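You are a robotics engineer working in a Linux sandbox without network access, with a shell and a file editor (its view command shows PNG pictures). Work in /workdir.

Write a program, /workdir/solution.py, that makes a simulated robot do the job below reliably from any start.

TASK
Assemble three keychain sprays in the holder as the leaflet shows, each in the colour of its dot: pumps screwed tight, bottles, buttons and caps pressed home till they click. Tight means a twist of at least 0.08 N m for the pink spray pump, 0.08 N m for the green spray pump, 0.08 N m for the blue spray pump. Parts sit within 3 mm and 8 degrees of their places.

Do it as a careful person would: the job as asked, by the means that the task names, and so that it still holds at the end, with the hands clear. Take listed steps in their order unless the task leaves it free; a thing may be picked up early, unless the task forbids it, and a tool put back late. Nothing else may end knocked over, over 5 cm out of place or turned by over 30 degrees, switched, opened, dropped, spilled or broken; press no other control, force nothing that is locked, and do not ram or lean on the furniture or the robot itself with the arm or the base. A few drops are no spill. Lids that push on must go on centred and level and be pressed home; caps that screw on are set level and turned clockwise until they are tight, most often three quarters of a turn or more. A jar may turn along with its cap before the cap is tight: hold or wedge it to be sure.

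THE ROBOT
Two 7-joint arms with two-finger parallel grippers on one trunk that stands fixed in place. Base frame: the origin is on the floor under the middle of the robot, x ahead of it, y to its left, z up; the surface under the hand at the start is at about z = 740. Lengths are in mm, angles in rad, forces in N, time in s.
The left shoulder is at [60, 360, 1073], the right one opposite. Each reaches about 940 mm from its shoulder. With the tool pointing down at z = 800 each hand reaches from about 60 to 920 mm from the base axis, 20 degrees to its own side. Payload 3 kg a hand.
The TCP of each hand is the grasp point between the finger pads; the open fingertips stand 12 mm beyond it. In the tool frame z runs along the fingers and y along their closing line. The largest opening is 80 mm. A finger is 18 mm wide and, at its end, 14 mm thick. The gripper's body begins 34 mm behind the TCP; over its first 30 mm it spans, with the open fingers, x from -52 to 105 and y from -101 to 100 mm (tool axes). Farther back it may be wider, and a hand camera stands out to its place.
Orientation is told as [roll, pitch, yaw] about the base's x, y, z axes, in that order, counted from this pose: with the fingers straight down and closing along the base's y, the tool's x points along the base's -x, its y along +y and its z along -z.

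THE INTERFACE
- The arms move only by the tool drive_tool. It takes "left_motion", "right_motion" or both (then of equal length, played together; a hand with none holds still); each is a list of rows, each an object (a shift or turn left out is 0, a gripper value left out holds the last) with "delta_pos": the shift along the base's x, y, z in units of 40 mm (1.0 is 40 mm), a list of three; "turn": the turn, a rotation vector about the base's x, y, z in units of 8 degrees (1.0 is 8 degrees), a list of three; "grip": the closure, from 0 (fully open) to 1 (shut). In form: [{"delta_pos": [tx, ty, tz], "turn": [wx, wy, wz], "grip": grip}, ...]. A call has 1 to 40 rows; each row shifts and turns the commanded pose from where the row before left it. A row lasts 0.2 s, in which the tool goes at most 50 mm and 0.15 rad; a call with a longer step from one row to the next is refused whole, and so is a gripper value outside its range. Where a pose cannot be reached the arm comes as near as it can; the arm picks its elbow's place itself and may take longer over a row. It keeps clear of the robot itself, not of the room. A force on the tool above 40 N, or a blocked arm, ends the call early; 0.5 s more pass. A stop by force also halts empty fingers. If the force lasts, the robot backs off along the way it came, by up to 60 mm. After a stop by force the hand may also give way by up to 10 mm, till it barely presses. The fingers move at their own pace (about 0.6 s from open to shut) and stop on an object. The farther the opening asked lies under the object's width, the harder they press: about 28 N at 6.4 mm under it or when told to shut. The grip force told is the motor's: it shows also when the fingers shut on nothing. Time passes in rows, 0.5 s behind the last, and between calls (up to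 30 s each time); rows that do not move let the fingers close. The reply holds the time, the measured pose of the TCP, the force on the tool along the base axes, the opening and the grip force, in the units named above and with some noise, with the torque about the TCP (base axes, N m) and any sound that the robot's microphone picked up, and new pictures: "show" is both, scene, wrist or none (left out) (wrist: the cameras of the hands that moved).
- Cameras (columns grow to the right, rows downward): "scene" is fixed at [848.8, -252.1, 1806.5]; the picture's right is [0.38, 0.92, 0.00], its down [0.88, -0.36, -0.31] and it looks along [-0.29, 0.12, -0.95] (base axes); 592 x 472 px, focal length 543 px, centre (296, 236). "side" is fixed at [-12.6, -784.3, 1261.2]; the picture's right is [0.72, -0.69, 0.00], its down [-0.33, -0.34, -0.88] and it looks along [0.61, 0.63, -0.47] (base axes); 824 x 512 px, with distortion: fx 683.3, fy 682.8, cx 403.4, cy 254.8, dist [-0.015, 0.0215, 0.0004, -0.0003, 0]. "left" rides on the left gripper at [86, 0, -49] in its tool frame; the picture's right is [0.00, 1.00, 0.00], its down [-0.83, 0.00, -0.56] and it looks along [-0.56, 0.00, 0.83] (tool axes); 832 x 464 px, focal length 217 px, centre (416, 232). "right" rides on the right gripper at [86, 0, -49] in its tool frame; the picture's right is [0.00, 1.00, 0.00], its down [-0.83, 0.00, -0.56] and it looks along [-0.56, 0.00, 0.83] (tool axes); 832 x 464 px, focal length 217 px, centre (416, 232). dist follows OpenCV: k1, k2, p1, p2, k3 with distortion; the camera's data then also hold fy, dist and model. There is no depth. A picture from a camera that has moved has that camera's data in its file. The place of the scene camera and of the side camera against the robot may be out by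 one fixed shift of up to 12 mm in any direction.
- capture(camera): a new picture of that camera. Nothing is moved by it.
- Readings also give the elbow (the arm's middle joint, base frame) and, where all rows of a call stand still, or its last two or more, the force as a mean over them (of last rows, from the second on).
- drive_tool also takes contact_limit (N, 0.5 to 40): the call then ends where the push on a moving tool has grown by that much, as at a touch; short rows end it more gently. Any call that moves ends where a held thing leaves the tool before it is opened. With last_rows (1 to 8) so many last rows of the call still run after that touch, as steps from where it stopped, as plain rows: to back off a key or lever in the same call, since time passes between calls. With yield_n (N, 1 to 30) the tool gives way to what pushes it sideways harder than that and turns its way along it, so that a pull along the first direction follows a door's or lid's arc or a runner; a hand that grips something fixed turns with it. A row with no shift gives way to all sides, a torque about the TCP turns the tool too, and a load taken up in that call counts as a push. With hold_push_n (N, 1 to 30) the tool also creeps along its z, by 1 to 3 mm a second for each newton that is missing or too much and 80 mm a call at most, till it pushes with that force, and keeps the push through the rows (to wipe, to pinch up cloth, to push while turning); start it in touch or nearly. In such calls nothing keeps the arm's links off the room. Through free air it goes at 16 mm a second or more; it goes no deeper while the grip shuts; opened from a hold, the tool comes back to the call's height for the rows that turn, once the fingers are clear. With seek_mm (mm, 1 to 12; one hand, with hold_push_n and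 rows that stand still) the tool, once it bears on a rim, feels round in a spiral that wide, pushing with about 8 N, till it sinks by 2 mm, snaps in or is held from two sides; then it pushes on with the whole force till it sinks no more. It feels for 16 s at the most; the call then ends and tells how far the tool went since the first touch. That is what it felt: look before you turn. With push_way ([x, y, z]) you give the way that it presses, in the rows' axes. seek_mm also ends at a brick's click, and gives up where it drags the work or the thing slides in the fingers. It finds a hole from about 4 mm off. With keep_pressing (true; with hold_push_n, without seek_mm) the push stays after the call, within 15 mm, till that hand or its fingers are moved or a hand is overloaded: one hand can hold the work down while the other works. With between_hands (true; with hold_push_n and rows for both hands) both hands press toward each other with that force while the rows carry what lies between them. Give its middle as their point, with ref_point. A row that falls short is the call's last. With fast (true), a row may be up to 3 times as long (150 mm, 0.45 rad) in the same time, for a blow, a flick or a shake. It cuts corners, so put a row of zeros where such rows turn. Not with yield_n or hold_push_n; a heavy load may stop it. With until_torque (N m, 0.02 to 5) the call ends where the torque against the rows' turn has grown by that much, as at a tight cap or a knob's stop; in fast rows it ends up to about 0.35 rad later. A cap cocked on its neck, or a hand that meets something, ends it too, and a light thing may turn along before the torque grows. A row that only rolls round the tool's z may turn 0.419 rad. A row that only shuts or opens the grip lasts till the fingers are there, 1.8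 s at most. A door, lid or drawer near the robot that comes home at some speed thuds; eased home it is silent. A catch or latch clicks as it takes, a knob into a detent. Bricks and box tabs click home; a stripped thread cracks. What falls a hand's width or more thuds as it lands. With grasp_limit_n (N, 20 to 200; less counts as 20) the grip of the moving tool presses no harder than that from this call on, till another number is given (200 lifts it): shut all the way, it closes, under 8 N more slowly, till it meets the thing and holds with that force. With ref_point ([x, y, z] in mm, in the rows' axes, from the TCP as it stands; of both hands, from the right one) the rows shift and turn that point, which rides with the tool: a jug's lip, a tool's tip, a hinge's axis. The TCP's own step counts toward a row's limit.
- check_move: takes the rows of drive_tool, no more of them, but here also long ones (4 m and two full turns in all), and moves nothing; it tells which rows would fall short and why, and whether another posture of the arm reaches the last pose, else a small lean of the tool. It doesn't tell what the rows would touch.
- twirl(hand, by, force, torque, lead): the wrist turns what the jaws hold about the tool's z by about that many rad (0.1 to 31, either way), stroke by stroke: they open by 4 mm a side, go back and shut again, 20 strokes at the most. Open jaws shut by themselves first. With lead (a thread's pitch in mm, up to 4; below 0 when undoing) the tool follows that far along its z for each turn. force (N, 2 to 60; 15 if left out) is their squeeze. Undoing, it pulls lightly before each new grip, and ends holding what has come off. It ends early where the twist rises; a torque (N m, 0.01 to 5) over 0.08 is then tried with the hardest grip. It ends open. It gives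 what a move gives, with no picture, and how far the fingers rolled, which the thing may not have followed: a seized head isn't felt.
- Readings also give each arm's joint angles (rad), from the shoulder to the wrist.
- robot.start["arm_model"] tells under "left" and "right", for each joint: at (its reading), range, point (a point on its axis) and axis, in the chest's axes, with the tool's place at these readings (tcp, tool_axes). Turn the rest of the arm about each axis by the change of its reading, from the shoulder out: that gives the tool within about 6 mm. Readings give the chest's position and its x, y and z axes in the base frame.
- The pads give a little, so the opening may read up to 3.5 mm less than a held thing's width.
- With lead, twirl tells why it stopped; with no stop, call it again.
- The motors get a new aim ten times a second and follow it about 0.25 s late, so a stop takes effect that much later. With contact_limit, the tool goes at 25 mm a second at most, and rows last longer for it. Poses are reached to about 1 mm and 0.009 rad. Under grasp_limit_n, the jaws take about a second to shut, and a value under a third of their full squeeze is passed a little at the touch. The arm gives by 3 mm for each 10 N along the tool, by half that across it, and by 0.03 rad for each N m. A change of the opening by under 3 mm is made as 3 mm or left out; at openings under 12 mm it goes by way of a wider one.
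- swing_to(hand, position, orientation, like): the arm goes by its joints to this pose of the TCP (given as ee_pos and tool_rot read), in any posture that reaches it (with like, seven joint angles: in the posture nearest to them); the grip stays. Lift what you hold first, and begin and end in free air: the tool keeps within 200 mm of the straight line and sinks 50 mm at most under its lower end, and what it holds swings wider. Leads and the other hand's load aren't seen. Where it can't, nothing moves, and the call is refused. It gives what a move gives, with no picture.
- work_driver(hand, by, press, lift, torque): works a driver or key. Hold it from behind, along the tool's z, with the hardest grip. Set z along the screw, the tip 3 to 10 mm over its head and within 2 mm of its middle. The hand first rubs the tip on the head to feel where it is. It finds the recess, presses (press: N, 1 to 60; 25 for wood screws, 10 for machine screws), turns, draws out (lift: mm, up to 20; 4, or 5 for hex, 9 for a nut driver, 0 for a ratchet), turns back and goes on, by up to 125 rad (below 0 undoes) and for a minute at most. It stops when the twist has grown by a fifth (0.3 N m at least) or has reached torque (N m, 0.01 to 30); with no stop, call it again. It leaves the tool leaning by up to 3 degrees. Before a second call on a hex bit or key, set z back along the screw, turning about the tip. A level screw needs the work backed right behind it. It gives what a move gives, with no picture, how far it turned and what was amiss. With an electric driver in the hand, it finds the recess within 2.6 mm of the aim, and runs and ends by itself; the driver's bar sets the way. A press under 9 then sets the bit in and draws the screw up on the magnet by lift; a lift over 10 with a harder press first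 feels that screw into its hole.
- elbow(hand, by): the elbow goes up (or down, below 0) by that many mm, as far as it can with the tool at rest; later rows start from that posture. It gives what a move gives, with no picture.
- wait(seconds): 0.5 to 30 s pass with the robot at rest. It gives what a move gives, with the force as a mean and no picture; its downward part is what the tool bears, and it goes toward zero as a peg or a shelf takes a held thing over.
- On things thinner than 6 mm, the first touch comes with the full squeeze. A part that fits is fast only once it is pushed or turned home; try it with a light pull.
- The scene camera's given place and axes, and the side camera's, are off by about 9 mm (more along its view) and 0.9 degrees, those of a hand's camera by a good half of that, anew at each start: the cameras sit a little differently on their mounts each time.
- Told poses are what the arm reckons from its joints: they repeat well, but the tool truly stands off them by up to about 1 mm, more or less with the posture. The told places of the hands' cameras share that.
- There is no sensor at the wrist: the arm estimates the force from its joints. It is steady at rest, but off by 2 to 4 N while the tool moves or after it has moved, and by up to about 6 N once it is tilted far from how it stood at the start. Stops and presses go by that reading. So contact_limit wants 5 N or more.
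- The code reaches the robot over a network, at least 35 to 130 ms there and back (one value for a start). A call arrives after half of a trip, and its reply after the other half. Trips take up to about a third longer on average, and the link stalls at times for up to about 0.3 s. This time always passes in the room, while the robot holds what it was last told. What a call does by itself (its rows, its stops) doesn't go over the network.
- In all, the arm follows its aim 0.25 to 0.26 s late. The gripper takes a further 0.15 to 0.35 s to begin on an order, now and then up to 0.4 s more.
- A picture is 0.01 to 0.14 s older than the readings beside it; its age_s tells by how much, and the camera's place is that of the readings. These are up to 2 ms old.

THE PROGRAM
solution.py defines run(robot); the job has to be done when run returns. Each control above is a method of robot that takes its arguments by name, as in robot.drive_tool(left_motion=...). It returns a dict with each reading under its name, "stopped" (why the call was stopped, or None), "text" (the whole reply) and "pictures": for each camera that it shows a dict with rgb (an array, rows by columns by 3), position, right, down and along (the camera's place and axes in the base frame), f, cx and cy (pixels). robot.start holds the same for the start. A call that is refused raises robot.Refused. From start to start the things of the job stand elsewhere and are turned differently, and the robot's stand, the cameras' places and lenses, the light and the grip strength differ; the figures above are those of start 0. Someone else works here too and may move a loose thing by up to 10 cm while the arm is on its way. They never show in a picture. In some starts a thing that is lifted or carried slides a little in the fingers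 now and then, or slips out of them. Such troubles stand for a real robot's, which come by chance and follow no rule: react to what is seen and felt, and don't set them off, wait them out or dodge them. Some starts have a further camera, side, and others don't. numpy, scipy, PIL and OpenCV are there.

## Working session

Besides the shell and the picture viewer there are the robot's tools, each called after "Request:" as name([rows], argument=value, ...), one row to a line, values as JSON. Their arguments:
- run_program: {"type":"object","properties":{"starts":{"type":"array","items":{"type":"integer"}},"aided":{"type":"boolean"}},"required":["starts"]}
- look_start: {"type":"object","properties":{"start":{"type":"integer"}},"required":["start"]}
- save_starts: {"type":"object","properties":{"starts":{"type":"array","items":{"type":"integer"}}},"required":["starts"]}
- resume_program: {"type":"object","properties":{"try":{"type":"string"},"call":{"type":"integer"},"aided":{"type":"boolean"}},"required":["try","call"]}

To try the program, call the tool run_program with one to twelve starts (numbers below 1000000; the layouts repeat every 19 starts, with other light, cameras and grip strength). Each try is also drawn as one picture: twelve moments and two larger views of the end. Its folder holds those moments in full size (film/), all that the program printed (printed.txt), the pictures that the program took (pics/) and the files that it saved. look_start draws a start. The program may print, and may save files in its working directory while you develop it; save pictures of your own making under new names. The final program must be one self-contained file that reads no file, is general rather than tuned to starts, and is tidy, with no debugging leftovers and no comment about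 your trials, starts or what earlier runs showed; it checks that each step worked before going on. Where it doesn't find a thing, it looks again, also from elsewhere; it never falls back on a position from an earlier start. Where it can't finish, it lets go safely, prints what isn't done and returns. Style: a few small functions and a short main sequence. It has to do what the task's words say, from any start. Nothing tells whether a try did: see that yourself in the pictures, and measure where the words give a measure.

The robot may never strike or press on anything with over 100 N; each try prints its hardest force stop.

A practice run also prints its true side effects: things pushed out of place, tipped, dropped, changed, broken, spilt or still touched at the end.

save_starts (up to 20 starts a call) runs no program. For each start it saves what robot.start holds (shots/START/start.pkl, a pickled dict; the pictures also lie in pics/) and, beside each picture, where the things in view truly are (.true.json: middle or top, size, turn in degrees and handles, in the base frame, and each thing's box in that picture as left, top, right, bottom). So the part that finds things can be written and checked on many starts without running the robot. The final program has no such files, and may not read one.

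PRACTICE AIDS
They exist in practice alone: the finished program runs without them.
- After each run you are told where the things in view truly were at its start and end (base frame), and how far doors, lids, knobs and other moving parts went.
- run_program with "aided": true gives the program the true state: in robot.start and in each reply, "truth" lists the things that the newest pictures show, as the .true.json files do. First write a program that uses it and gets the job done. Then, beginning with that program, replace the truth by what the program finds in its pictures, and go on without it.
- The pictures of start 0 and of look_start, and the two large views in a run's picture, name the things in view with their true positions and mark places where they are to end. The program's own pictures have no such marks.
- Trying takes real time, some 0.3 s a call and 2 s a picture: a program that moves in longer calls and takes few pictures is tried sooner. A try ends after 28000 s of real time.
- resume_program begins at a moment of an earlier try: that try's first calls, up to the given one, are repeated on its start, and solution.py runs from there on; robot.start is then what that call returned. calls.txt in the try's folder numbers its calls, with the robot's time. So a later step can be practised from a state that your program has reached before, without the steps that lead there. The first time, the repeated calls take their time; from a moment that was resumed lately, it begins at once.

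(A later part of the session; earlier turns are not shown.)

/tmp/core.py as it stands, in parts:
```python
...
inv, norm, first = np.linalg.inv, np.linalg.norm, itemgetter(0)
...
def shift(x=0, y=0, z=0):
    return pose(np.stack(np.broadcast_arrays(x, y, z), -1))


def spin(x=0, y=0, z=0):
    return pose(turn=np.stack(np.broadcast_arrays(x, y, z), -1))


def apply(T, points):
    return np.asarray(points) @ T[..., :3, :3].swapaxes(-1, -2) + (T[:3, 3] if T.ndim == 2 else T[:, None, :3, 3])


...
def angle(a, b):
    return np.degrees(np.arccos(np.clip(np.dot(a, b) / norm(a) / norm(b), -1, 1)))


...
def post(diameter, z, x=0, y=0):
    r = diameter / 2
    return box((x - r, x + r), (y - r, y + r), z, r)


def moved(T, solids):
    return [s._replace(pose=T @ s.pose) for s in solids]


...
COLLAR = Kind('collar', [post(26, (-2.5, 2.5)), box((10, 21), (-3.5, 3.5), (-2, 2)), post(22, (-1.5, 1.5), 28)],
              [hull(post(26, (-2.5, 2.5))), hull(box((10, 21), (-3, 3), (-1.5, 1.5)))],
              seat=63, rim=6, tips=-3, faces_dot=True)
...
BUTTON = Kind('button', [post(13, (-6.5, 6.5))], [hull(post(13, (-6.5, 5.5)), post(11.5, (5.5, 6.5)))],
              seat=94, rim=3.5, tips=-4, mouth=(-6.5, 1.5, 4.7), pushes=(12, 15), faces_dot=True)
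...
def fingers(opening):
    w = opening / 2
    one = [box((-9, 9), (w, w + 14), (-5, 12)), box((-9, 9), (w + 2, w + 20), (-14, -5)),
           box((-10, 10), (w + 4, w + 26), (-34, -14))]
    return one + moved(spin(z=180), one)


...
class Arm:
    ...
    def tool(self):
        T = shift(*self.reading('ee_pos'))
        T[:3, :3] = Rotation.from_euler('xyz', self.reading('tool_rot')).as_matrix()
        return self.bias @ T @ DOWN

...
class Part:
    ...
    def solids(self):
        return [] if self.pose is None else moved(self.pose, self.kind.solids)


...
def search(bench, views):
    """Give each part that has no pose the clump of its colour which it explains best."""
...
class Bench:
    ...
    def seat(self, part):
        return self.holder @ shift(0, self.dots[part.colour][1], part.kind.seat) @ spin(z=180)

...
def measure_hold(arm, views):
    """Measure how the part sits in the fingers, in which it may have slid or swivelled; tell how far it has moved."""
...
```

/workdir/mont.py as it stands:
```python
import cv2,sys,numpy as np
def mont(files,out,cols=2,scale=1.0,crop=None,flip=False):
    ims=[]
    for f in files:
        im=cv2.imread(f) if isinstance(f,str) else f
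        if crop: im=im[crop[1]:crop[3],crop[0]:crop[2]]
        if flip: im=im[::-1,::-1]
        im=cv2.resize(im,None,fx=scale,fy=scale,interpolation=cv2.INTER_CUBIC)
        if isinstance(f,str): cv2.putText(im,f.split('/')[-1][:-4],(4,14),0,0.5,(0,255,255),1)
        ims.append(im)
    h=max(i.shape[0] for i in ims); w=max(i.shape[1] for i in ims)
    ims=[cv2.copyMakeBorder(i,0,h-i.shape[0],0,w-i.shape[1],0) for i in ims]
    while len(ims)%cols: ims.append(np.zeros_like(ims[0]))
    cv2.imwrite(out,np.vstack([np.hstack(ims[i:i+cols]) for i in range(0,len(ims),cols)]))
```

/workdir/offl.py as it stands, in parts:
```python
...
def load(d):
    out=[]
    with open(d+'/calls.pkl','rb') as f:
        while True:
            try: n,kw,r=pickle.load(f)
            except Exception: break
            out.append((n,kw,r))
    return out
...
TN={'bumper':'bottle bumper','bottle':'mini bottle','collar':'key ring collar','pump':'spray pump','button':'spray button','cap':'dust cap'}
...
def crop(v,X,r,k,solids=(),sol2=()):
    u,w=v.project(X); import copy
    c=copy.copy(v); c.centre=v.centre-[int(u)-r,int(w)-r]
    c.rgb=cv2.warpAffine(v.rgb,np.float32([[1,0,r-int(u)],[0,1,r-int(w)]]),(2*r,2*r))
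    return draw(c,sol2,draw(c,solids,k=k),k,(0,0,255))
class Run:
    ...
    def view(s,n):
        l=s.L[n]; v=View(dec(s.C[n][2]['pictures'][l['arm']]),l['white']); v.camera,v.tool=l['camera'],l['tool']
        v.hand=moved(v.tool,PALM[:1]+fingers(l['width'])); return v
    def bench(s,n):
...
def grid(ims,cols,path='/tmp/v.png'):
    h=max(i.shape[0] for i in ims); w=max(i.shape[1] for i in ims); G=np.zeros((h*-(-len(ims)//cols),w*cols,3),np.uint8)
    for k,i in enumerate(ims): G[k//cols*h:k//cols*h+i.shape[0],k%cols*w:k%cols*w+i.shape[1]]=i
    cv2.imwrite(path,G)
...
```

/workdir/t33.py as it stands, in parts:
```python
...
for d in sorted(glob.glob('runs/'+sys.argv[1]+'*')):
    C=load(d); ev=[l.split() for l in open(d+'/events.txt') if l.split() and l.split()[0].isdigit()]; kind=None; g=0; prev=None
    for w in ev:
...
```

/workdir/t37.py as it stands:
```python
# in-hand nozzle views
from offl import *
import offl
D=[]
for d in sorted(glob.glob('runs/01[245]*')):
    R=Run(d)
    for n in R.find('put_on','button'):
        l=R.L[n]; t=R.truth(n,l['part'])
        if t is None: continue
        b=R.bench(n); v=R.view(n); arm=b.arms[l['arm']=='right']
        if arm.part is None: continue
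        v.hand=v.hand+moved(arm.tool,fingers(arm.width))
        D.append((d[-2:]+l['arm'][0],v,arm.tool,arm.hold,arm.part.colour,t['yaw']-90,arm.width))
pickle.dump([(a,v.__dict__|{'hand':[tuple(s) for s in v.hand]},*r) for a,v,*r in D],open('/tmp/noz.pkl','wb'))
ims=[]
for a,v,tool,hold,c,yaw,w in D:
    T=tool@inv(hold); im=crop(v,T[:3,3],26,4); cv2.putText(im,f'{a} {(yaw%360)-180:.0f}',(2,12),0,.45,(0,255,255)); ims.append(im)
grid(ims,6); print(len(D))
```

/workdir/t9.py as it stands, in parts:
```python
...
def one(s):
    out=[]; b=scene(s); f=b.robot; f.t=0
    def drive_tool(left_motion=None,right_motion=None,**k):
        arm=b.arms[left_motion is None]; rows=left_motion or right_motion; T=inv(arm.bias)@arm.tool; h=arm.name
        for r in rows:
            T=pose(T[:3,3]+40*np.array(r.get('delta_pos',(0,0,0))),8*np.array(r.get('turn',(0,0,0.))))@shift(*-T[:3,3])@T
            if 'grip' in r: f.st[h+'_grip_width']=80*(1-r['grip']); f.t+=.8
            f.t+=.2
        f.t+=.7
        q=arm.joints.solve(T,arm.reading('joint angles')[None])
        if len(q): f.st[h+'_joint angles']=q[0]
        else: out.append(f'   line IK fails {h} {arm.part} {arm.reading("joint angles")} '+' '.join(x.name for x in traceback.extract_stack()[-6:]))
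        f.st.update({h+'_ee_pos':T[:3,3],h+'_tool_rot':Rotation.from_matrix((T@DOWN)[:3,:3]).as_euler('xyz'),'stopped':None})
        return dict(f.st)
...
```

```bash
cd /workdir && export OMP_NUM_THREADS=1 OPENBLAS_NUM_THREADS=1; python3 - <<'EOF'
from offl import *
R=Run('015_start62'); ims=[]
for n in (417,423,398):
    b=R.bench(n); v=R.view(n); l=R.L[n]; p=b.P[l['part']]; arm=b.arms[l['arm']=='right']
    T=arm.tool@inv(arm.hold) if arm.part else b.seat(p)
    ims.append(crop(v,apply(T,(14,0,0)),70,3,moved(T,COLLAR.solids[:2])))
grid(ims,3)
EOF
```

```text
(no output)
```

View /tmp/v.png

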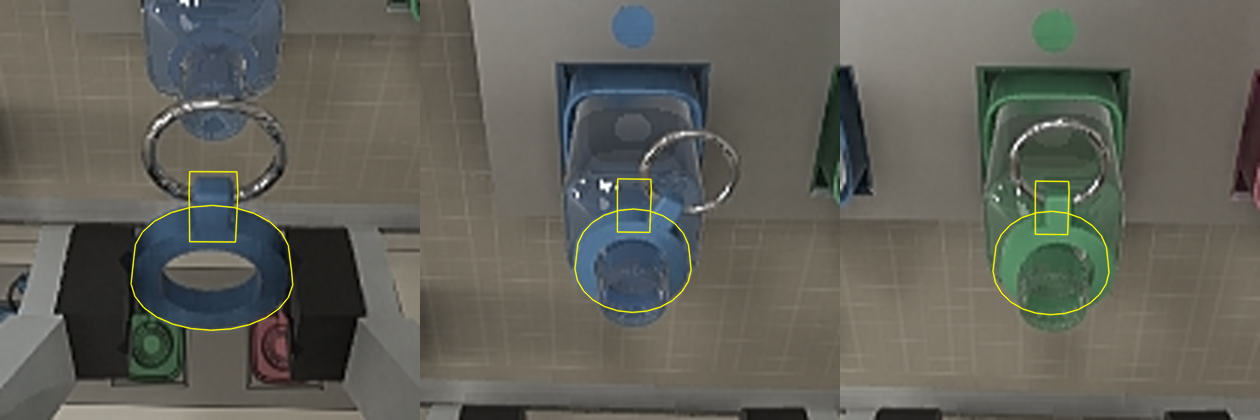

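```bash
cd /workdir && export OMP_NUM_THREADS=1 OPENBLAS_NUM_THREADS=1; cat > t40.py <<'EOF'
# what each seek did; collar and button yaw through the later steps
from offl import *
import re
for d in sorted(sum([glob.glob('runs/'+a+'*') for a in sys.argv[1:]],[])):
    C=load(d); ev={int(l.split()[0]):l.split() for l in open(d+'/events.txt') if ' lower ' in l}; o=[]
    for i,(n,kw,r) in enumerate(C):
        if 'seek_mm' in kw and 'text' in r:
            h='left' if 'left_motion' in kw else 'right'; m=re.search(r'first touch: (\[.*?\])',r['text']); e=ev.get(i-1)
            o.append(f"{e[4][:3]} ov{e[6]} dz{r[h+'_ee_pos'][2]-C[i-1][2][h+'_ee_pos'][2]:.1f} {m and m.group(1).replace(' ','')}")
    if o: print(d[-2:],' | '.join(o))
EOF
python3 t40.py 014 015; python3 - <<'EOF'
from offl import *
A=[];B=[]
for d in sorted(glob.glob('runs/01[45]*')):
    C=load(d); done={}
    for l in open(d+'/events.txt'):
        w=l.split()
        if 'DONE' in w and len(w)>5 and w[5] in('collar','button'): done[w[4]+' '+TN[w[5]]]=int(w[0])
    for k,n in done.items():
        Y=[t['yaw'] for c in C[n-2:] for t in c[2].get('truth',[]) if t['name']==k]
        if Y: (A if 'collar' in k else B).append([(y-(180 if 'collar' in k else -90)+180)%360-180 for y in (Y[0],Y[-1])])
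for X in A,B:
    X=np.int_(X); print('end',np.sort(X[:,1])); print('change',np.sort(X[:,1]-X[:,0]))
EOF
```

```text
38 bum ov5.9 dz-8.5 [-1.3,0.1,-8.3] | bum ov8.0 dz-8.2 [-0.5,2.1,-7.9] | bum ov9.7 dz-10.0 [-1.6,2.6,-9.5] | bot ov15.4 dz-14.3 [-0.2,-0.3,-13.8] | bot ov14.2 dz-14.2 [-1.5,-0.4,-13.5] | but ov6.4 dz-4.6 [-0.2,-0.3,-0.7]
39 bum ov6.2 dz-6.3 [-0.6,0.6,-6.2] | bum ov6.4 dz-6.3 [-1.0,-0.1,-6.3]
42 bum ov5.5 dz-7.0 [0.4,-1.1,-0.1] | bum ov5.6 dz-7.9 [1.4,0.9,-7.7] | bot ov15.6 dz-3.4 [1.5,2.4,-1.5] | bot ov15.0 dz-14.8 [-7.7,-1.4,-0.3] | col ov14.5 dz-0.3 [-0.2,0.5,-0.2] | col ov14.6 dz-0.3 [-0.4,0.0,-0.3] | but ov5.8 dz-0.2 [0.7,0.6,0.0] | but ov7.2 dz-0.4 [0.3,-1.0,-0.1] | cap ov19.6 dz-0.3 [-0.2,0.7,0.0] | cap ov19.7 dz-0.5 [0.6,0.5,0.0]
45 bum ov5.1 dz-7.9 [-1.1,0.0,-7.7] | bum ov7.6 dz-7.6 [-0.7,1.6,-7.5] | bum ov4.4 dz-6.8 [0.1,-1.0,-6.7] | bot ov14.6 dz-14.7 [0.9,-0.2,-0.3] | bot ov15.3 dz-14.8 [0.7,-1.2,-8.2] | bot ov16.3 dz-2.1 [0.4,4.9,-1.5] | cap ov19.5 dz-0.4 [-0.6,0.5,-0.1] | cap ov19.7 dz-0.3 [-0.8,0.2,0.0] | cap ov19.1 dz-0.6 [-0.6,0.1,-0.2] | cap ov18.9 dz-0.4 [0.0,0.0,-0.1]
48 bot ov16.3 dz-15.1 [-0.8,1.0,-14.3]
53 bum ov7.1 dz-7.2 [-1.2,0.0,-7.1] | cap ov20.1 dz-0.5 [0.1,1.0,0.0] | cap ov20.0 dz-0.3 [0.3,0.1,-0.1]
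54 bum ov6.6 dz-6.8 [-0.7,0.2,-6.5]
56 bot ov14.4 dz-15.2 [-3.1,1.1,-1.0] | bot ov16.0 dz-15.1 [-0.8,-1.4,-14.8]
59 bot ov9.3 dz-8.1 [0.7,0.0,-7.6] | bot ov10.2 dz-9.5 [-0.9,-1.9,-8.5]
60 bum ov7.2 dz-7.2 [-1.7,0.4,-7.0] | bum ov7.0 dz-6.9 [-0.2,0.5,-6.6]
61 bum ov5.9 dz-5.8 [-0.5,-0.7,0.2] | bum ov6.4 dz-6.2 [-0.9,0.4,-6.2] | bot ov15.0 dz-14.1 [-3.4,0.1,0.3] | cap ov19.0 dz-0.4 [-0.6,-0.1,-0.1] | cap ov18.9 dz-0.3 [0.4,1.2,0.0]
62 bum ov9.5 dz-6.6 [-7.4,0.6,0.1] | bum ov5.8 dz-6.3 [-8.7,3.0,0.0] | bum ov6.2 dz-6.2 [-7.7,-5.4,0.1]
63 bum ov7.1 dz-7.1 [-0.8,-0.1,-7.0] | bot ov14.5 dz-15.1 [-2.9,0.5,-0.9] | bot ov15.8 dz-15.2 [-0.3,-1.7,-13.9]
65 bum ov6.4 dz-6.8 [-0.7,0.8,-6.4] | bot ov16.6 dz-16.0 [0.7,-1.5,-9.6]
66 bum ov5.9 dz-6.2 [-0.5,0.0,-6.1] | bum ov7.2 dz-6.6 [-0.4,0.8,-6.7] | bum ov7.1 dz-7.0 [-0.3,0.8,-6.6]
69 bum ov6.5 dz-6.5 [0.0,-0.1,-6.1] | bum ov6.0 dz-6.3 [-1.1,-0.9,-6.4] | bot ov15.7 dz-6.5 [-1.2,0.7,-6.0]
70 bum ov8.5 dz-8.3 [-1.9,1.6,-8.0] | bum ov8.1 dz-8.0 [-1.8,1.3,-7.8] | bum ov7.5 dz-7.7 [0.3,0.3,-7.4] | col ov13.6 dz-16.5 [-2.5,-0.5,-0.2]
71 bum ov6.6 dz-5.9 [-0.4,-1.0,-5.6]
74 bum ov7.3 dz-7.2 [-0.6,1.1,-6.8] | bum ov5.5 dz-6.0 [-0.2,0.8,-6.1]
end [-23  -4  -2  -2  -2  -1  -1  -1  -1  -1  -1  -1  -1  -1   0   0   0   0   0   0   0   0   0   0   0   0   0   0   0   0   0   0   0   0   0   0   0   0   0   0   0   0   1   1   1   1   1   1   1
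   1   1   1   2   2   2   3   3   3   5]
change [-4 -3 -3 -2 -2 -2 -1 -1 -1 -1 -1 -1 -1 -1  0  0  0  0  0  0  0  0  0  0  0  0  1  1  1  1  1  1  1  1  1  1  1  1  1  1  1  1  1  1  1  1  1  2  2  2  2  2  2  2  2  3  3  3  5]
end [-9 -8 -4 -2 -2 -2 -2 -2 -2 -1 -1 -1 -1 -1  0  0  0  0  0  0  0  0  0  1  1  1  1  1  1  2  2  2  2  3  4  5  6  8  9]
change [-2 -1 -1 -1 -1 -1 -1 -1 -1 -1 -1  0  0  0  0  0  0  0  0  0  0  0  0  0  0  0  0  0  0  0  0  0  0  0  0  0  0  1  1]
```

```bash
cd /workdir && export OMP_NUM_THREADS=1 OPENBLAS_NUM_THREADS=1; cat > t41.py <<'EOF'
# button yaw: believed minus true at orient and in hand, and the true yaw from then on
from offl import *
import re
for d in sorted(glob.glob('runs/'+sys.argv[1]+'*')):
    C=load(d); o=[]; last={}
    for l in open(d+'/events.txt'):
        m=re.search(r'(\d+) +\d+ (orient|measure_hold|fit_part DONE) (\w+) button.* tilt (\d+)/\S+ yaw (-?\d+)/(-?[\d.]+)',l)
        if not m or int(m[4])>20: continue
        e=(int(m[5])-float(m[6])+90+180)%360-180
        if m[2]=='orient': s=f'{m[3][0]} or{e:.0f}'
        elif m[2]=='measure_hold':
            n=int(m[1]); s+=f' mh{e:.0f} true'; Y=[(t['yaw']+90+180)%360-180 for c in C[n:n+9] for t in c[2].get('truth',[]) if t['name']==m[3]+' spray button']; s+=','.join(f'{y:.0f}' for y in Y)+f' @{n}'
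        else: o.append(s)
    print(d[-2:],' | '.join(o))
EOF
python3 t41.py 015
```

```text
59 p or34 mh-3 true-34,3,3,3,3,3,3,3,3 @566 | g or5 mh8 true-5,-8,-8,-8,-8,-8,-8,-8,-8 @593
60 p or-1 mh-1 true30,1,1,1,0,0,0,0,0 @646 | g or0 mh-2 true-9,2,3,3,2,2,2,2,2 @673
61 p or-3 mh-2 true3,2,2,2,2,2,2,2,2 @580 | g or1 mh0 true-1,-1,0,0,-1,-1,-1,-1,-1 @619 | b or-30 mh15 true @670
62 g or3 mh-2 true-1,2,3,3,3,2,2,2,2 @582 | p or-7 mh-8 true9,9,9,9,9,9,9,9,9 @634
63 p or0 mh0 true-1,-1,-1,-1,-1,-1,-1,-1,-1 @659 | g or-4 mh0 true5,-1,-1,-2,-2,-2,-2,-2,-2 @683
65 p or2 mh0 true-3,0,0,0,0,0,0,0,0 @577 | g or-2 mh-1 true3,0,0,0,0,0,0,0,0 @603
66 p or0 mh-1 true0,1,1,1,1,1,1,1,1 @631 | g or0 mh-1 true0,2,2,2,2,2,2,2,2 @659
68 p or0 mh-2 true0,2,3,2,2,2,2,2,2 @589 | g or-1 mh2 true1,-1,-2,-1,-1,-1,-1,-1,-1 @616
69 p or-1 mh-1 true0,1,2,2,2,2,2,2,2 @603 | g or1 mh0 true-1,1,1,1,1,1,1,1,1 @630
70 p or-4 mh1 true4,-1,-1,-1,-1,-1,-1,-1,-1 @568 | g or0 mh0 true0,0,0,0,0,0,0,0,0 @593
71 
74 p or0 mh2 true1,-2,-2,-2,-2,-2,-2,-2,-2 @642 | g or-3 mh2 true4,-2,-2,-2,-2,-2,-2,-2,-2 @671
```

```bash
cd /workdir && export OMP_NUM_THREADS=1 OPENBLAS_NUM_THREADS=1; sed -i "s#runs/01\[245\]\*#runs/01[45]*#; s#grid(ims,6)#grid(ims,8)#; s#crop(v,T\[:3,3\],26,4)#crop(v,T[:3,3],24,3)#; s#f'{a} {(yaw%360)-180:.0f}'#f'{len(ims)} {a} {(yaw%360)-180:.0f}'#" t37.py; python3 t37.py; cat > t39.py <<'EOF'
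from offl import *
import offl
ims=[]
for d,n in (('015_start59',593),('015_start62',634),('015_start61',670)):
    R=Run(d); b=R.bench(n); v=R.view(n); l=R.L[n]; arm=b.arms[l['arm']=='right']; arm.held_width=arm.width
    _n=offl.nozzle
    def nz(view,T,c):
        r=_n(view,T,c); print(d,r,(inv(arm.tool)@T)[:3,3],(inv(arm.tool)@arm.tool@inv(arm.hold))[:3,3],angle(T[:3,2],(0,0,1)))
        v.rgb=np.uint8(np.clip(v.rgb*1.5,0,255))
        ims.append(crop(v,T[:3,3],25,8,moved(T,BUTTON.solids)+moved(T@spin(z=r[0])@shift(6.5,0,2.4)@spin(y=90),[post(4,(0,.1))]),moved(arm.tool,fingers(arm.width)[::3]))); return r
    offl.nozzle=nz; measure_hold(arm,[v]); offl.nozzle=_n
grid(ims,3,'/tmp/w.png')
EOF
python3 t39.py
```

```text
39
015_start59 (np.float64(2.751292801269148), np.float64(0.5489960664313228)) [ 1.46 -0.08 13.9 ] [ 0.86  0.   12.65] 0.2720066486393627
015_start62 (np.float64(81.90375219889837), np.float64(0.0)) [ 0.36 -0.59  7.73] [-0.03 -0.    7.07] 0.23850064595630496
015_start61 (np.float64(25.353104430576078), np.float64(0.8762066229682051)) [0.42 0.12 7.93] [0.16 0.   7.16] 0.27816184056142723
```

View /tmp/w.png

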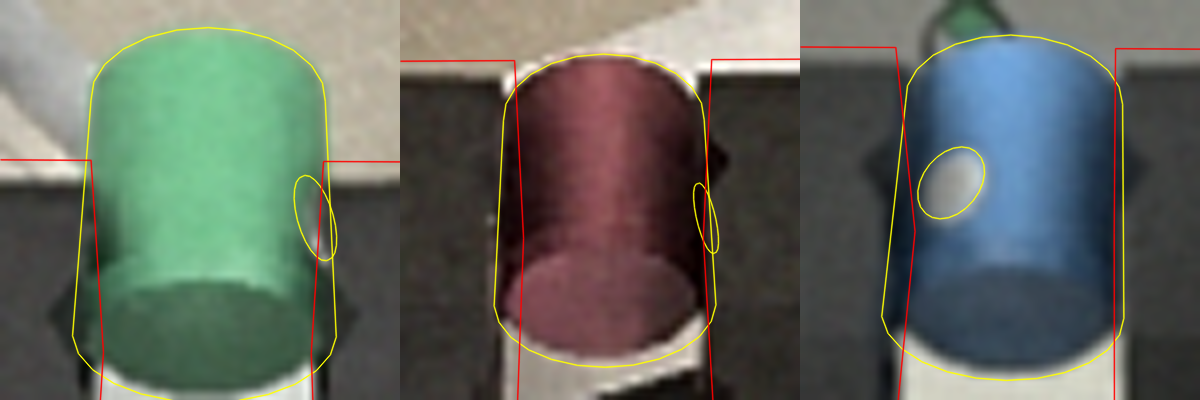

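```bash
cd /workdir && wc -l src/*.py && cat mk.sh && cat src/a_geom.py src/b_model.py src/c_view.py
```

```text
  129 src/a_geom.py
   82 src/b_model.py
  150 src/c_view.py
  225 src/d_arm.py
  226 src/d_parts.py
  144 src/e_bench.py
  175 src/f_grasp.py
  186 src/g_look.py
  314 src/h_work.py
 1631 total
#!/bin/sh
cat /workdir/src/*.py /workdir/dev_log.py "$@" > /workdir/solution.py
"""Assemble three keychain sprays in their holder.

The hand cameras find the holder and the parts. Each part is picked with a grasp that is
checked against a model of the bench, turned upright (by way of the other hand if it lies),
and fitted by touch. Lengths are in mm, angles in degrees unless a name says otherwise.
"""
from collections import namedtuple
from contextlib import suppress
from copy import copy
from dataclasses import dataclass
from functools import cache
from itertools import islice, pairwise, permutations, product
from operator import itemgetter

import cv2
import numpy as np
from scipy import ndimage
from scipy.optimize import least_squares
from scipy.spatial.transform import Rotation

# ------------------------------------------------------------------ geometry

Solid = namedtuple('Solid', 'pose half radius')     # a box with its four upright edges rounded
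inv, norm, first = np.linalg.inv, np.linalg.norm, itemgetter(0)


def pose(place=(0, 0, 0), turn=(0, 0, 0)):
    """A 4 x 4 pose from a place and a rotation vector, or many from many."""
    T = np.tile(np.eye(4), np.broadcast(place, turn).shape[:-1] + (1, 1))
    T[..., :3, :3], T[..., :3, 3] = Rotation.from_rotvec(np.radians(turn)).as_matrix(), place
    return T


def shift(x=0, y=0, z=0):
    return pose(np.stack(np.broadcast_arrays(x, y, z), -1))


def spin(x=0, y=0, z=0):
    return pose(turn=np.stack(np.broadcast_arrays(x, y, z), -1))


def apply(T, points):
    return np.asarray(points) @ T[..., :3, :3].swapaxes(-1, -2) + (T[:3, 3] if T.ndim == 2 else T[:, None, :3, 3])


def turn_between(A, B):
    """The rotation vector, in base axes, that turns pose A as pose B is turned."""
    return np.degrees(Rotation.from_matrix(B[:3, :3] @ A[:3, :3].T).as_rotvec())


def angle(a, b):
    return np.degrees(np.arccos(np.clip(np.dot(a, b) / norm(a) / norm(b), -1, 1)))


def heading(way):
    return np.degrees(np.arctan2(way[1], way[0]))


def box(x, y, z, radius=0):
    spans = np.array([x, y, z], float)
    return Solid(pose(spans.mean(1)), np.ptp(spans, axis=1) / 2, radius)


def post(diameter, z, x=0, y=0):
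    r = diameter / 2
    return box((x - r, x + r), (y - r, y + r), z, r)


def moved(T, solids):
    return [s._replace(pose=T @ s.pose) for s in solids]


def distance(points, solids):
    """The distance of each point from the nearest solid, below zero inside it."""
    nearest = np.full(points.shape[:-1], np.inf)
    for T, half, radius in solids:
        x, y, z = np.moveaxis(np.abs((points - T[:3, 3]) @ T[:3, :3]) - (half - (radius, radius, 0)), -1, 0)
        side = np.sqrt(np.maximum(x, 0) ** 2 + np.maximum(y, 0) ** 2) + np.minimum(np.maximum(x, y), 0) - radius
        gap = np.sqrt(np.maximum(side, 0) ** 2 + np.maximum(z, 0) ** 2) + np.minimum(np.maximum(side, z), 0)
        nearest = np.minimum(nearest, gap)
    return nearest


def gap_to(points, solids, within=30):
    """The least distance of a cloud of points, or of each of many, from the solids; told only up to a limit."""
    gaps = np.full(points.shape[:-1], float(within))
    flat, nearest = np.ascontiguousarray(points.reshape(-1, 3).T), gaps.reshape(-1)
    low, high = flat.min(1), flat.max(1)
    for solid in solids:
        middle, reach = solid.pose[:3, 3], np.abs(solid.pose[:3, :3]) @ solid.half + within
        if (middle - reach < high).all() and (middle + reach > low).all():
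            near = np.flatnonzero((np.abs(flat - middle[:, None]) < reach[:, None]).all(0))
            nearest[near] = np.minimum(nearest[near], distance(flat.T[near], [solid]))
    return gaps.min(-1)


def corners(solid):
    """Points round both ends of a solid."""
    T, half, radius = solid
    a = np.radians(np.linspace(0, 90, 7 if radius else 1))
    quarter = half[:2] - radius + radius * np.c_[np.cos(a), np.sin(a)]
    ring = np.concatenate([quarter * signs for signs in product((-1, 1), repeat=2)])
    return apply(T, np.concatenate([np.c_[ring, np.full(len(ring), z)] for z in (-half[2], half[2])]))


def skin(solids, step):
    """Points about a step apart all over the solids."""
    clouds = []
    for T, half, radius in solids:
        grid = np.stack(np.meshgrid(*[np.linspace(-h, h, int(2 * h / step) + 2) for h in half]), -1).reshape(-1, 3)
        grid = grid[(np.abs(grid) > half - 1e-6).any(1)]
        core = np.clip(grid[:, :2], radius - half[:2], half[:2] - radius)
        out = grid[:, :2] - core
        grid[:, :2] = core + out * np.minimum(1, radius / (norm(out, axis=1, keepdims=True) + 1e-9))
        clouds.append(apply(T, grid))
    return np.concatenate(clouds)


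def in_the_way(points, eye, solids, margin=1.0):
    """For each solid and each point, whether the point lies behind the solid, seen from the eye."""
    if not solids:
        return np.zeros((0, len(points)), bool)
    T, half, radius = map(np.array, zip(*solids))
    start = (eye - T[:, None, :3, 3]) @ T[:, :3, :3]
    ray = (points - eye) @ T[:, :3, :3] + 1e-9
    reach = (half + margin - np.outer(radius, (0.1, 0.1, 0)))[:, None] * np.sign(ray)
    enter, leave = ((-reach - start) / ray).max(2), ((reach - start) / ray).min(2)
    return (enter < leave) & (leave > 0) & (enter < 0.985)


# ------------------------------------------------------------------ the bench, the parts, the hand

COLOURS = ('pink', 'green', 'blue')
HOLDER_TOP = 767
DOT_PITCH, DOT_SIZE, DOT_TO_POCKET = 80, 12, 33

# The furniture, counted from the middle of the holder's top.
TABLE = box((-231, 516), (-548, 586), (-70, -27))
MAT = box((-165, 122), (-400, 401), (-27, -19))
WALL = box((-1000, 1000), (586, 700), (-800, 1200))
HOLDER = box((-43, 32), (-125, 125), (-19, 0))
RACK = [box((68.5, 98.5), (-380, -170), (42, 52.5)),
        box((68.5, 98.5), (-380, -370), (-19, 52)), box((68.5, 98.5), (-180, -170), (-19, 52))]
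LEAFLET = moved(pose((146, 0, -27), (0, 30.4, 0)), [box((0, 40), (-209, 211), (0, 308))])
CLUTTER = [box((236, 480), (304, 520), (-27, 45), 15), box((255, 460), (320, 510), (45, 100), 40),    # a bin
           box((228, 420), (-460, -276), (-27, 15)),                                                # shirts
           box((45, 700), (-1300, -550), (-800, 135))]                                              # a cabinet
POSTS = [post(d, (-19, top), -86, y) for y in (205, 275, 345) for d, top in ((20, -8), (12, -2))]


def hull(*solids):
    return np.concatenate([corners(solid) for solid in solids])


@dataclass(eq=False)
class Kind:
    """A kind of part. When it is fitted, its z points up and its x at the dot."""
    name: str
    solids: list
    shapes: list        # its coloured pieces, as they show in pictures
    seat: float         # its height over the holder when it is fitted
    rim: float          # from this high over its seat it has landed on a rim
    tips: float         # how far down its z the fingertips reach when they fit it
    split: float = 0    # how far up its z the fingers reach that pass it to the other hand
    mouth: tuple = ()   # a cup's open end: its place along z, and the radii of its hole and of its lip
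    blur: float = 0.5   # how softly its colour ends at its outline
    squeeze: float = 200    # the hardest grip that it gets (N)
    pushes: tuple = ()      # the forces with which it is pressed, in turn, till it clicks (N)
    square: bool = False
    faces_dot: bool = False

    @property
    def width(self):
        return 2 * self.solids[0].half[1]


BUMPER = Kind('bumper', [box((-20, 20), (-20, 20), (-11, 11), 9)], [hull(box((-19.5, 19.5), (-19.5, 19.5), (-10.5, 10.5), 10))],
              seat=2, rim=3, tips=2, mouth=(11, 14, 18.7), square=True)
BOTTLE = Kind('bottle', [box((-17, 17), (-17, 17), (-32, 30), 6), post(14, (30, 51))],
              [hull(box((-16.3, 16.3), (-16.3, 16.3), (-31.3, 24.5), 7), post(18, (30, 32))), hull(post(13.5, (30, 50.5)))],
              seat=25.5, rim=9, tips=7, split=-12, blur=1.2, squeeze=22, pushes=(18, 24, 30), square=True)
COLLAR = Kind('collar', [post(26, (-2.5, 2.5)), box((10, 21), (-3.5, 3.5), (-2, 2)), post(22, (-1.5, 1.5), 28)],
              [hull(post(26, (-2.5, 2.5))), hull(box((10, 21), (-3, 3), (-1.5, 1.5)))],
              seat=63, rim=6, tips=-3, faces_dot=True)
PUMP = Kind('pump', [post(24, (-8, 8)), post(18, (8, 14)), post(4, (14, 21)), post(7, (-15, -8)), post(3.3, (-71, -15))],
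            [hull(post(24, (-7.5, 7.5))), hull(post(17.5, (8, 14)))], seat=73, rim=9, tips=-4, split=-23)
BUTTON = Kind('button', [post(13, (-6.5, 6.5))], [hull(post(13, (-6.5, 5.5)), post(11.5, (5.5, 6.5)))],
              seat=94, rim=3.5, tips=-4, mouth=(-6.5, 1.5, 4.7), pushes=(12, 15), faces_dot=True)
CAP = Kind('cap', [post(22, (-12, 12))], [hull(post(21.5, (-12, 10)), post(18, (10, 12)))],
           seat=93, rim=4, tips=-2, mouth=(-12, 7, 10), blur=0.8, pushes=(12, 17))
KINDS = (BUMPER, BOTTLE, COLLAR, PUMP, BUTTON, CAP)

PALM = [box((-19, 19), (-102, 102), (-110, -34), 10), box((-27, 27), (-60, 60), (-110, -60), 20),
        box((-52, -19), (-16, 16), (-81, -44.5)),
        *moved(pose((88.5, 0, -64), (0, -34, 0)), [box((-12.5, 12.5), (-13, 13), (-13.5, 13.5))]),   # the camera
        *moved(pose((54, 0, -83), (0, -21, 0)), [box((-28, 28), (-7, 7), (-6, 6))]),                 # and its stalk
        post(90, (-260, -105)), box((-25, 25), (0, 90), (-155, -115))]
OPEN_PADS = [box((-9, 9), (40, 49.4), (-3.9, 12)), box((-9, 9), (-49.4, -40), (-3.9, 12))]
RESTING_ARM = box((-70, 330), (-125, 125), (-420, 35))
DOWN = spin(y=180)                                  # the tool points down, its camera toward the robot


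def fingers(opening):
    w = opening / 2
    one = [box((-9, 9), (w, w + 14), (-5, 12)), box((-9, 9), (w + 2, w + 20), (-14, -5)),
           box((-10, 10), (w + 4, w + 26), (-34, -14))]
    return one + moved(spin(z=180), one)


PALM_SKIN, ROUGH_PALM, ROUGH_FINGERS = skin(PALM[:5], 8), skin(PALM[:5], 14), skin(fingers(0.01), 9)
PALM_SKIN = np.concatenate([PALM_SKIN, skin(PALM[5:], 16)])

# ------------------------------------------------------------------ pictures

# For each colour: its way in the plane of log(red/green), log(blue/green), and how far out it begins.
HUES = {'pink': ((0.97, 0.24), 0.18), 'green': ((-0.88, -0.47), 0.15), 'blue': ((-0.65, 0.76), 0.135)}
# For each colour: weights of red, green and blue that give nothing on the mat and the table.
TINTS = {'pink': (1, -1.45, 0.45), 'green': (-1, 1.45, -0.45), 'blue': (-1, 0, 1)}


def camera_pose(picture):
    T = shift(*picture['position'])
    T[:3, :3] = Rotation.from_matrix(np.c_[picture['right'], picture['down'], picture['along']]).as_matrix()
    return T


class View:
    """A picture with its camera's pose, its colours labelled, and the hand that shows in it."""

    def __init__(self, picture, white=None):
        self.rgb, self.f = np.ascontiguousarray(picture['rgb']), picture['f']
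        self.centre = np.array([picture['cx'], picture['cy']]) - 0.5
        self.camera = self.told = camera_pose(picture)
        self.tool, self.hand = None, []
        logs = np.log(cv2.GaussianBlur(self.rgb.astype(np.float32), (0, 0), 0.7) + 4)
        chroma = logs[..., ::2] - logs[..., 1:2]
        if white is None:
            white = np.median(chroma[::4, ::4][logs[::4, ::4, 1] >= np.median(logs[::4, ::4, 1])], axis=0)
        self.white, self.gain = white, np.exp([-white[0], 0, -white[1]])
        chroma -= white
        self.labels = np.full(chroma.shape[:2], -1, np.int8)
        for colour, ((a, b), least) in HUES.items():
            out, aside = chroma @ np.float32([a, b]), chroma @ np.float32([-b, a])
            self.labels[(out > least) & (np.abs(aside) < 0.45 * out + 0.03)] = COLOURS.index(colour)
        self.labels[[0, -1]] = self.labels[:, [0, -1]] = -1

    @property
    def eye(self):
        return self.camera[:3, 3]

    def project(self, points, camera=None):
        q = apply(inv(self.camera if camera is None else camera), points)
        return q[..., :2] / np.maximum(q[..., 2:], 1) * self.f + self.centre

    def on_level(self, pixel, z):
        ray = self.camera[:3, :3] @ np.r_[(pixel - self.centre) / self.f, 1]
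        return self.eye + ray * (z - self.eye[2]) / ray[2]

    def inside(self, pixels, margin=3):
        return ((pixels > margin) & (pixels < np.array(self.rgb.shape[1::-1]) - 1 - margin)).all(-1)

    def sees(self, points, solids=()):
        return self.inside(self.project(points)) & ~in_the_way(points, self.eye, self.hand + list(solids)).any(0)

    def labels_at(self, pixels):
        at = np.int_(np.clip(pixels + 0.5, 0, np.array(self.labels.shape[::-1]) - 1))
        return self.labels[at[..., 1], at[..., 0]]

    def richness(self, points, colour):
        """How strongly the colour shows at an array of points."""
        logs = np.log(self.sample(self.project(points)) + 2)
        return (logs[..., ::2] - logs[..., 1:2]) @ HUES[colour][0]

    def sample(self, pixels):
        """The balanced colours at an array of pixels."""
        flat = np.float32(pixels).reshape(-1, *pixels.shape[-2:])
        return cv2.remap(self.rgb, flat, None, cv2.INTER_LINEAR).reshape(*pixels.shape[:-1], 3) * self.gain


def dot_spots(view, colour):
    """The middles of the dot-sized patches of a colour, taken to lie at the holder's height."""
    _, _, stats, centres = cv2.connectedComponentsWithStats(np.uint8(view.labels == COLOURS.index(colour)))
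    spots = []
    for area, pixel in zip(stats[1:, 4], centres[1:]):
        place, right, down = [view.on_level(pixel + d, HOLDER_TOP) for d in ((0, 0), (1, 0), (0, 1))]
        size = np.sqrt(area * norm(np.cross(right - place, down - place)) * 4 / np.pi)
        if area > 5 and 0.6 < size / DOT_SIZE < 1.45 and norm(place[:2]) < 1000:
            spots.append(place)
    return spots


def dot_row(view):
    """The holder's pose and its colours from right to left, if the view shows its three dots."""
    rows = []
    for row in product(*[dot_spots(view, colour) for colour in COLOURS]):
        a, b, c = sorted(row, key=lambda place: place[1])
        error = max(abs(norm(a - c) / 2 - DOT_PITCH) / 3, norm((a + c) / 2 - b))
        if error < 2.5 and angle(c - a, (0, 1, 0)) < 20:
            order = [COLOURS[i] for i in np.argsort(np.array(row)[:, 1])]
            rows.append((error, pose(b, (0, 0, heading(c - a) - 90)) @ shift(x=DOT_TO_POCKET), order))
    return min(rows, key=first)[1:] if rows else None


def dot_pixel(view, colour, expected, within, solids=()):
    """Where the middle of a dot lies in the picture, or None if the dot is not wholly in view."""
    place = min(dot_spots(view, colour), key=lambda spot: norm(spot - expected), default=None)
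    if place is None or norm(place - expected) > within:
        return None
    offsets = np.stack(np.meshgrid(*[np.arange(-11, 11.5, 0.5)] * 2, [0]), -1)[:, :, 0]
    out = norm(offsets, axis=-1)
    for _ in range(2):
        tint = view.sample(view.project(place + offsets)) @ TINTS[colour]
        inner, outer = np.median(tint[out < 3.5]), np.median(tint[out > 8.5])
        weight = np.clip(((tint - outer) / max(inner - outer, 1) - 0.2) / 0.6, 0, 1) * (out < 9.5) + 1e-9
        place = place + np.tensordot(weight, offsets) / weight.sum()
    size = np.sqrt(weight.sum() / np.pi)
    if abs(size / DOT_SIZE - 1) < 0.15 and view.sees(place + 0.7 * offsets[::11, ::11].reshape(-1, 3), solids).all():
        return view.project(place)


def shape_middle(pixels):
    moments = cv2.moments(cv2.convexHull(np.float32(pixels)))
    return np.array([moments['m10'], moments['m01']]) / moments['m00']


def pad_pixel(views, pad):
    """Where the middle of a black finger pad lies in the pictures."""
    u, v = np.int_(views[0].project(apply(views[0].tool, pad.pose[:3, 3])))
    grey = np.median([view.rgb[v - 50:v + 50, u - 45:u + 45].mean(-1) for view in views], axis=0)
    black = np.median(grey[45:55, 40:50])
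    patches, _ = ndimage.label(ndimage.binary_opening(grey < black + 0.25 * (np.median(grey) - black), iterations=2))
    rows, columns = np.nonzero(patches == np.median(patches[45:55, 40:50]))
    return np.array([columns.mean() + u - 45, rows.mean() + v - 50])


def calibrate(views, holder, dots):
    """How a hand camera sits on its mount and where its arm finds the holder, from the dots and the open pads."""
    def unpack(x):
        return pose(x[:3], x[3:6]), holder @ pose(x[6:9], (0, 0, x[9]))

    def errors(x):
        fix, found = unpack(x)
        misses = [view.project(apply(found, dots[colour]), view.told @ fix) - pixel for view, colour, pixel in seen]
        for pad, pixel in pads:
            outline = views[0].project(apply(views[0].tool, corners(pad)), views[0].told @ fix)
            misses.append(shape_middle(outline) - pixel)
        return np.r_[np.ravel(misses), x * (0.03, 0.03, 0.02, 0.3, 0.3, 0.3, 0, 0, 0.2, 0)]

    x, pads = np.zeros(10), []
    for within in (35, 6):
        seen = [(view, colour, dot_pixel(view, colour, apply(unpack(x)[1], dots[colour]), within))
                for view in views for colour in COLOURS]
        seen = [entry for entry in seen if entry[2] is not None]
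        if len(seen) < 7:
            return None
        x = x + least_squares(lambda dx: errors(x + dx - 1), np.ones(10), loss='soft_l1', f_scale=0.3, diff_step=0.01).x - 1
        for view in views:
            view.camera = view.told @ unpack(x)[0]
        pads = [(pad, pad_pixel(views, pad)) for pad in OPEN_PADS]
    return unpack(x)
```

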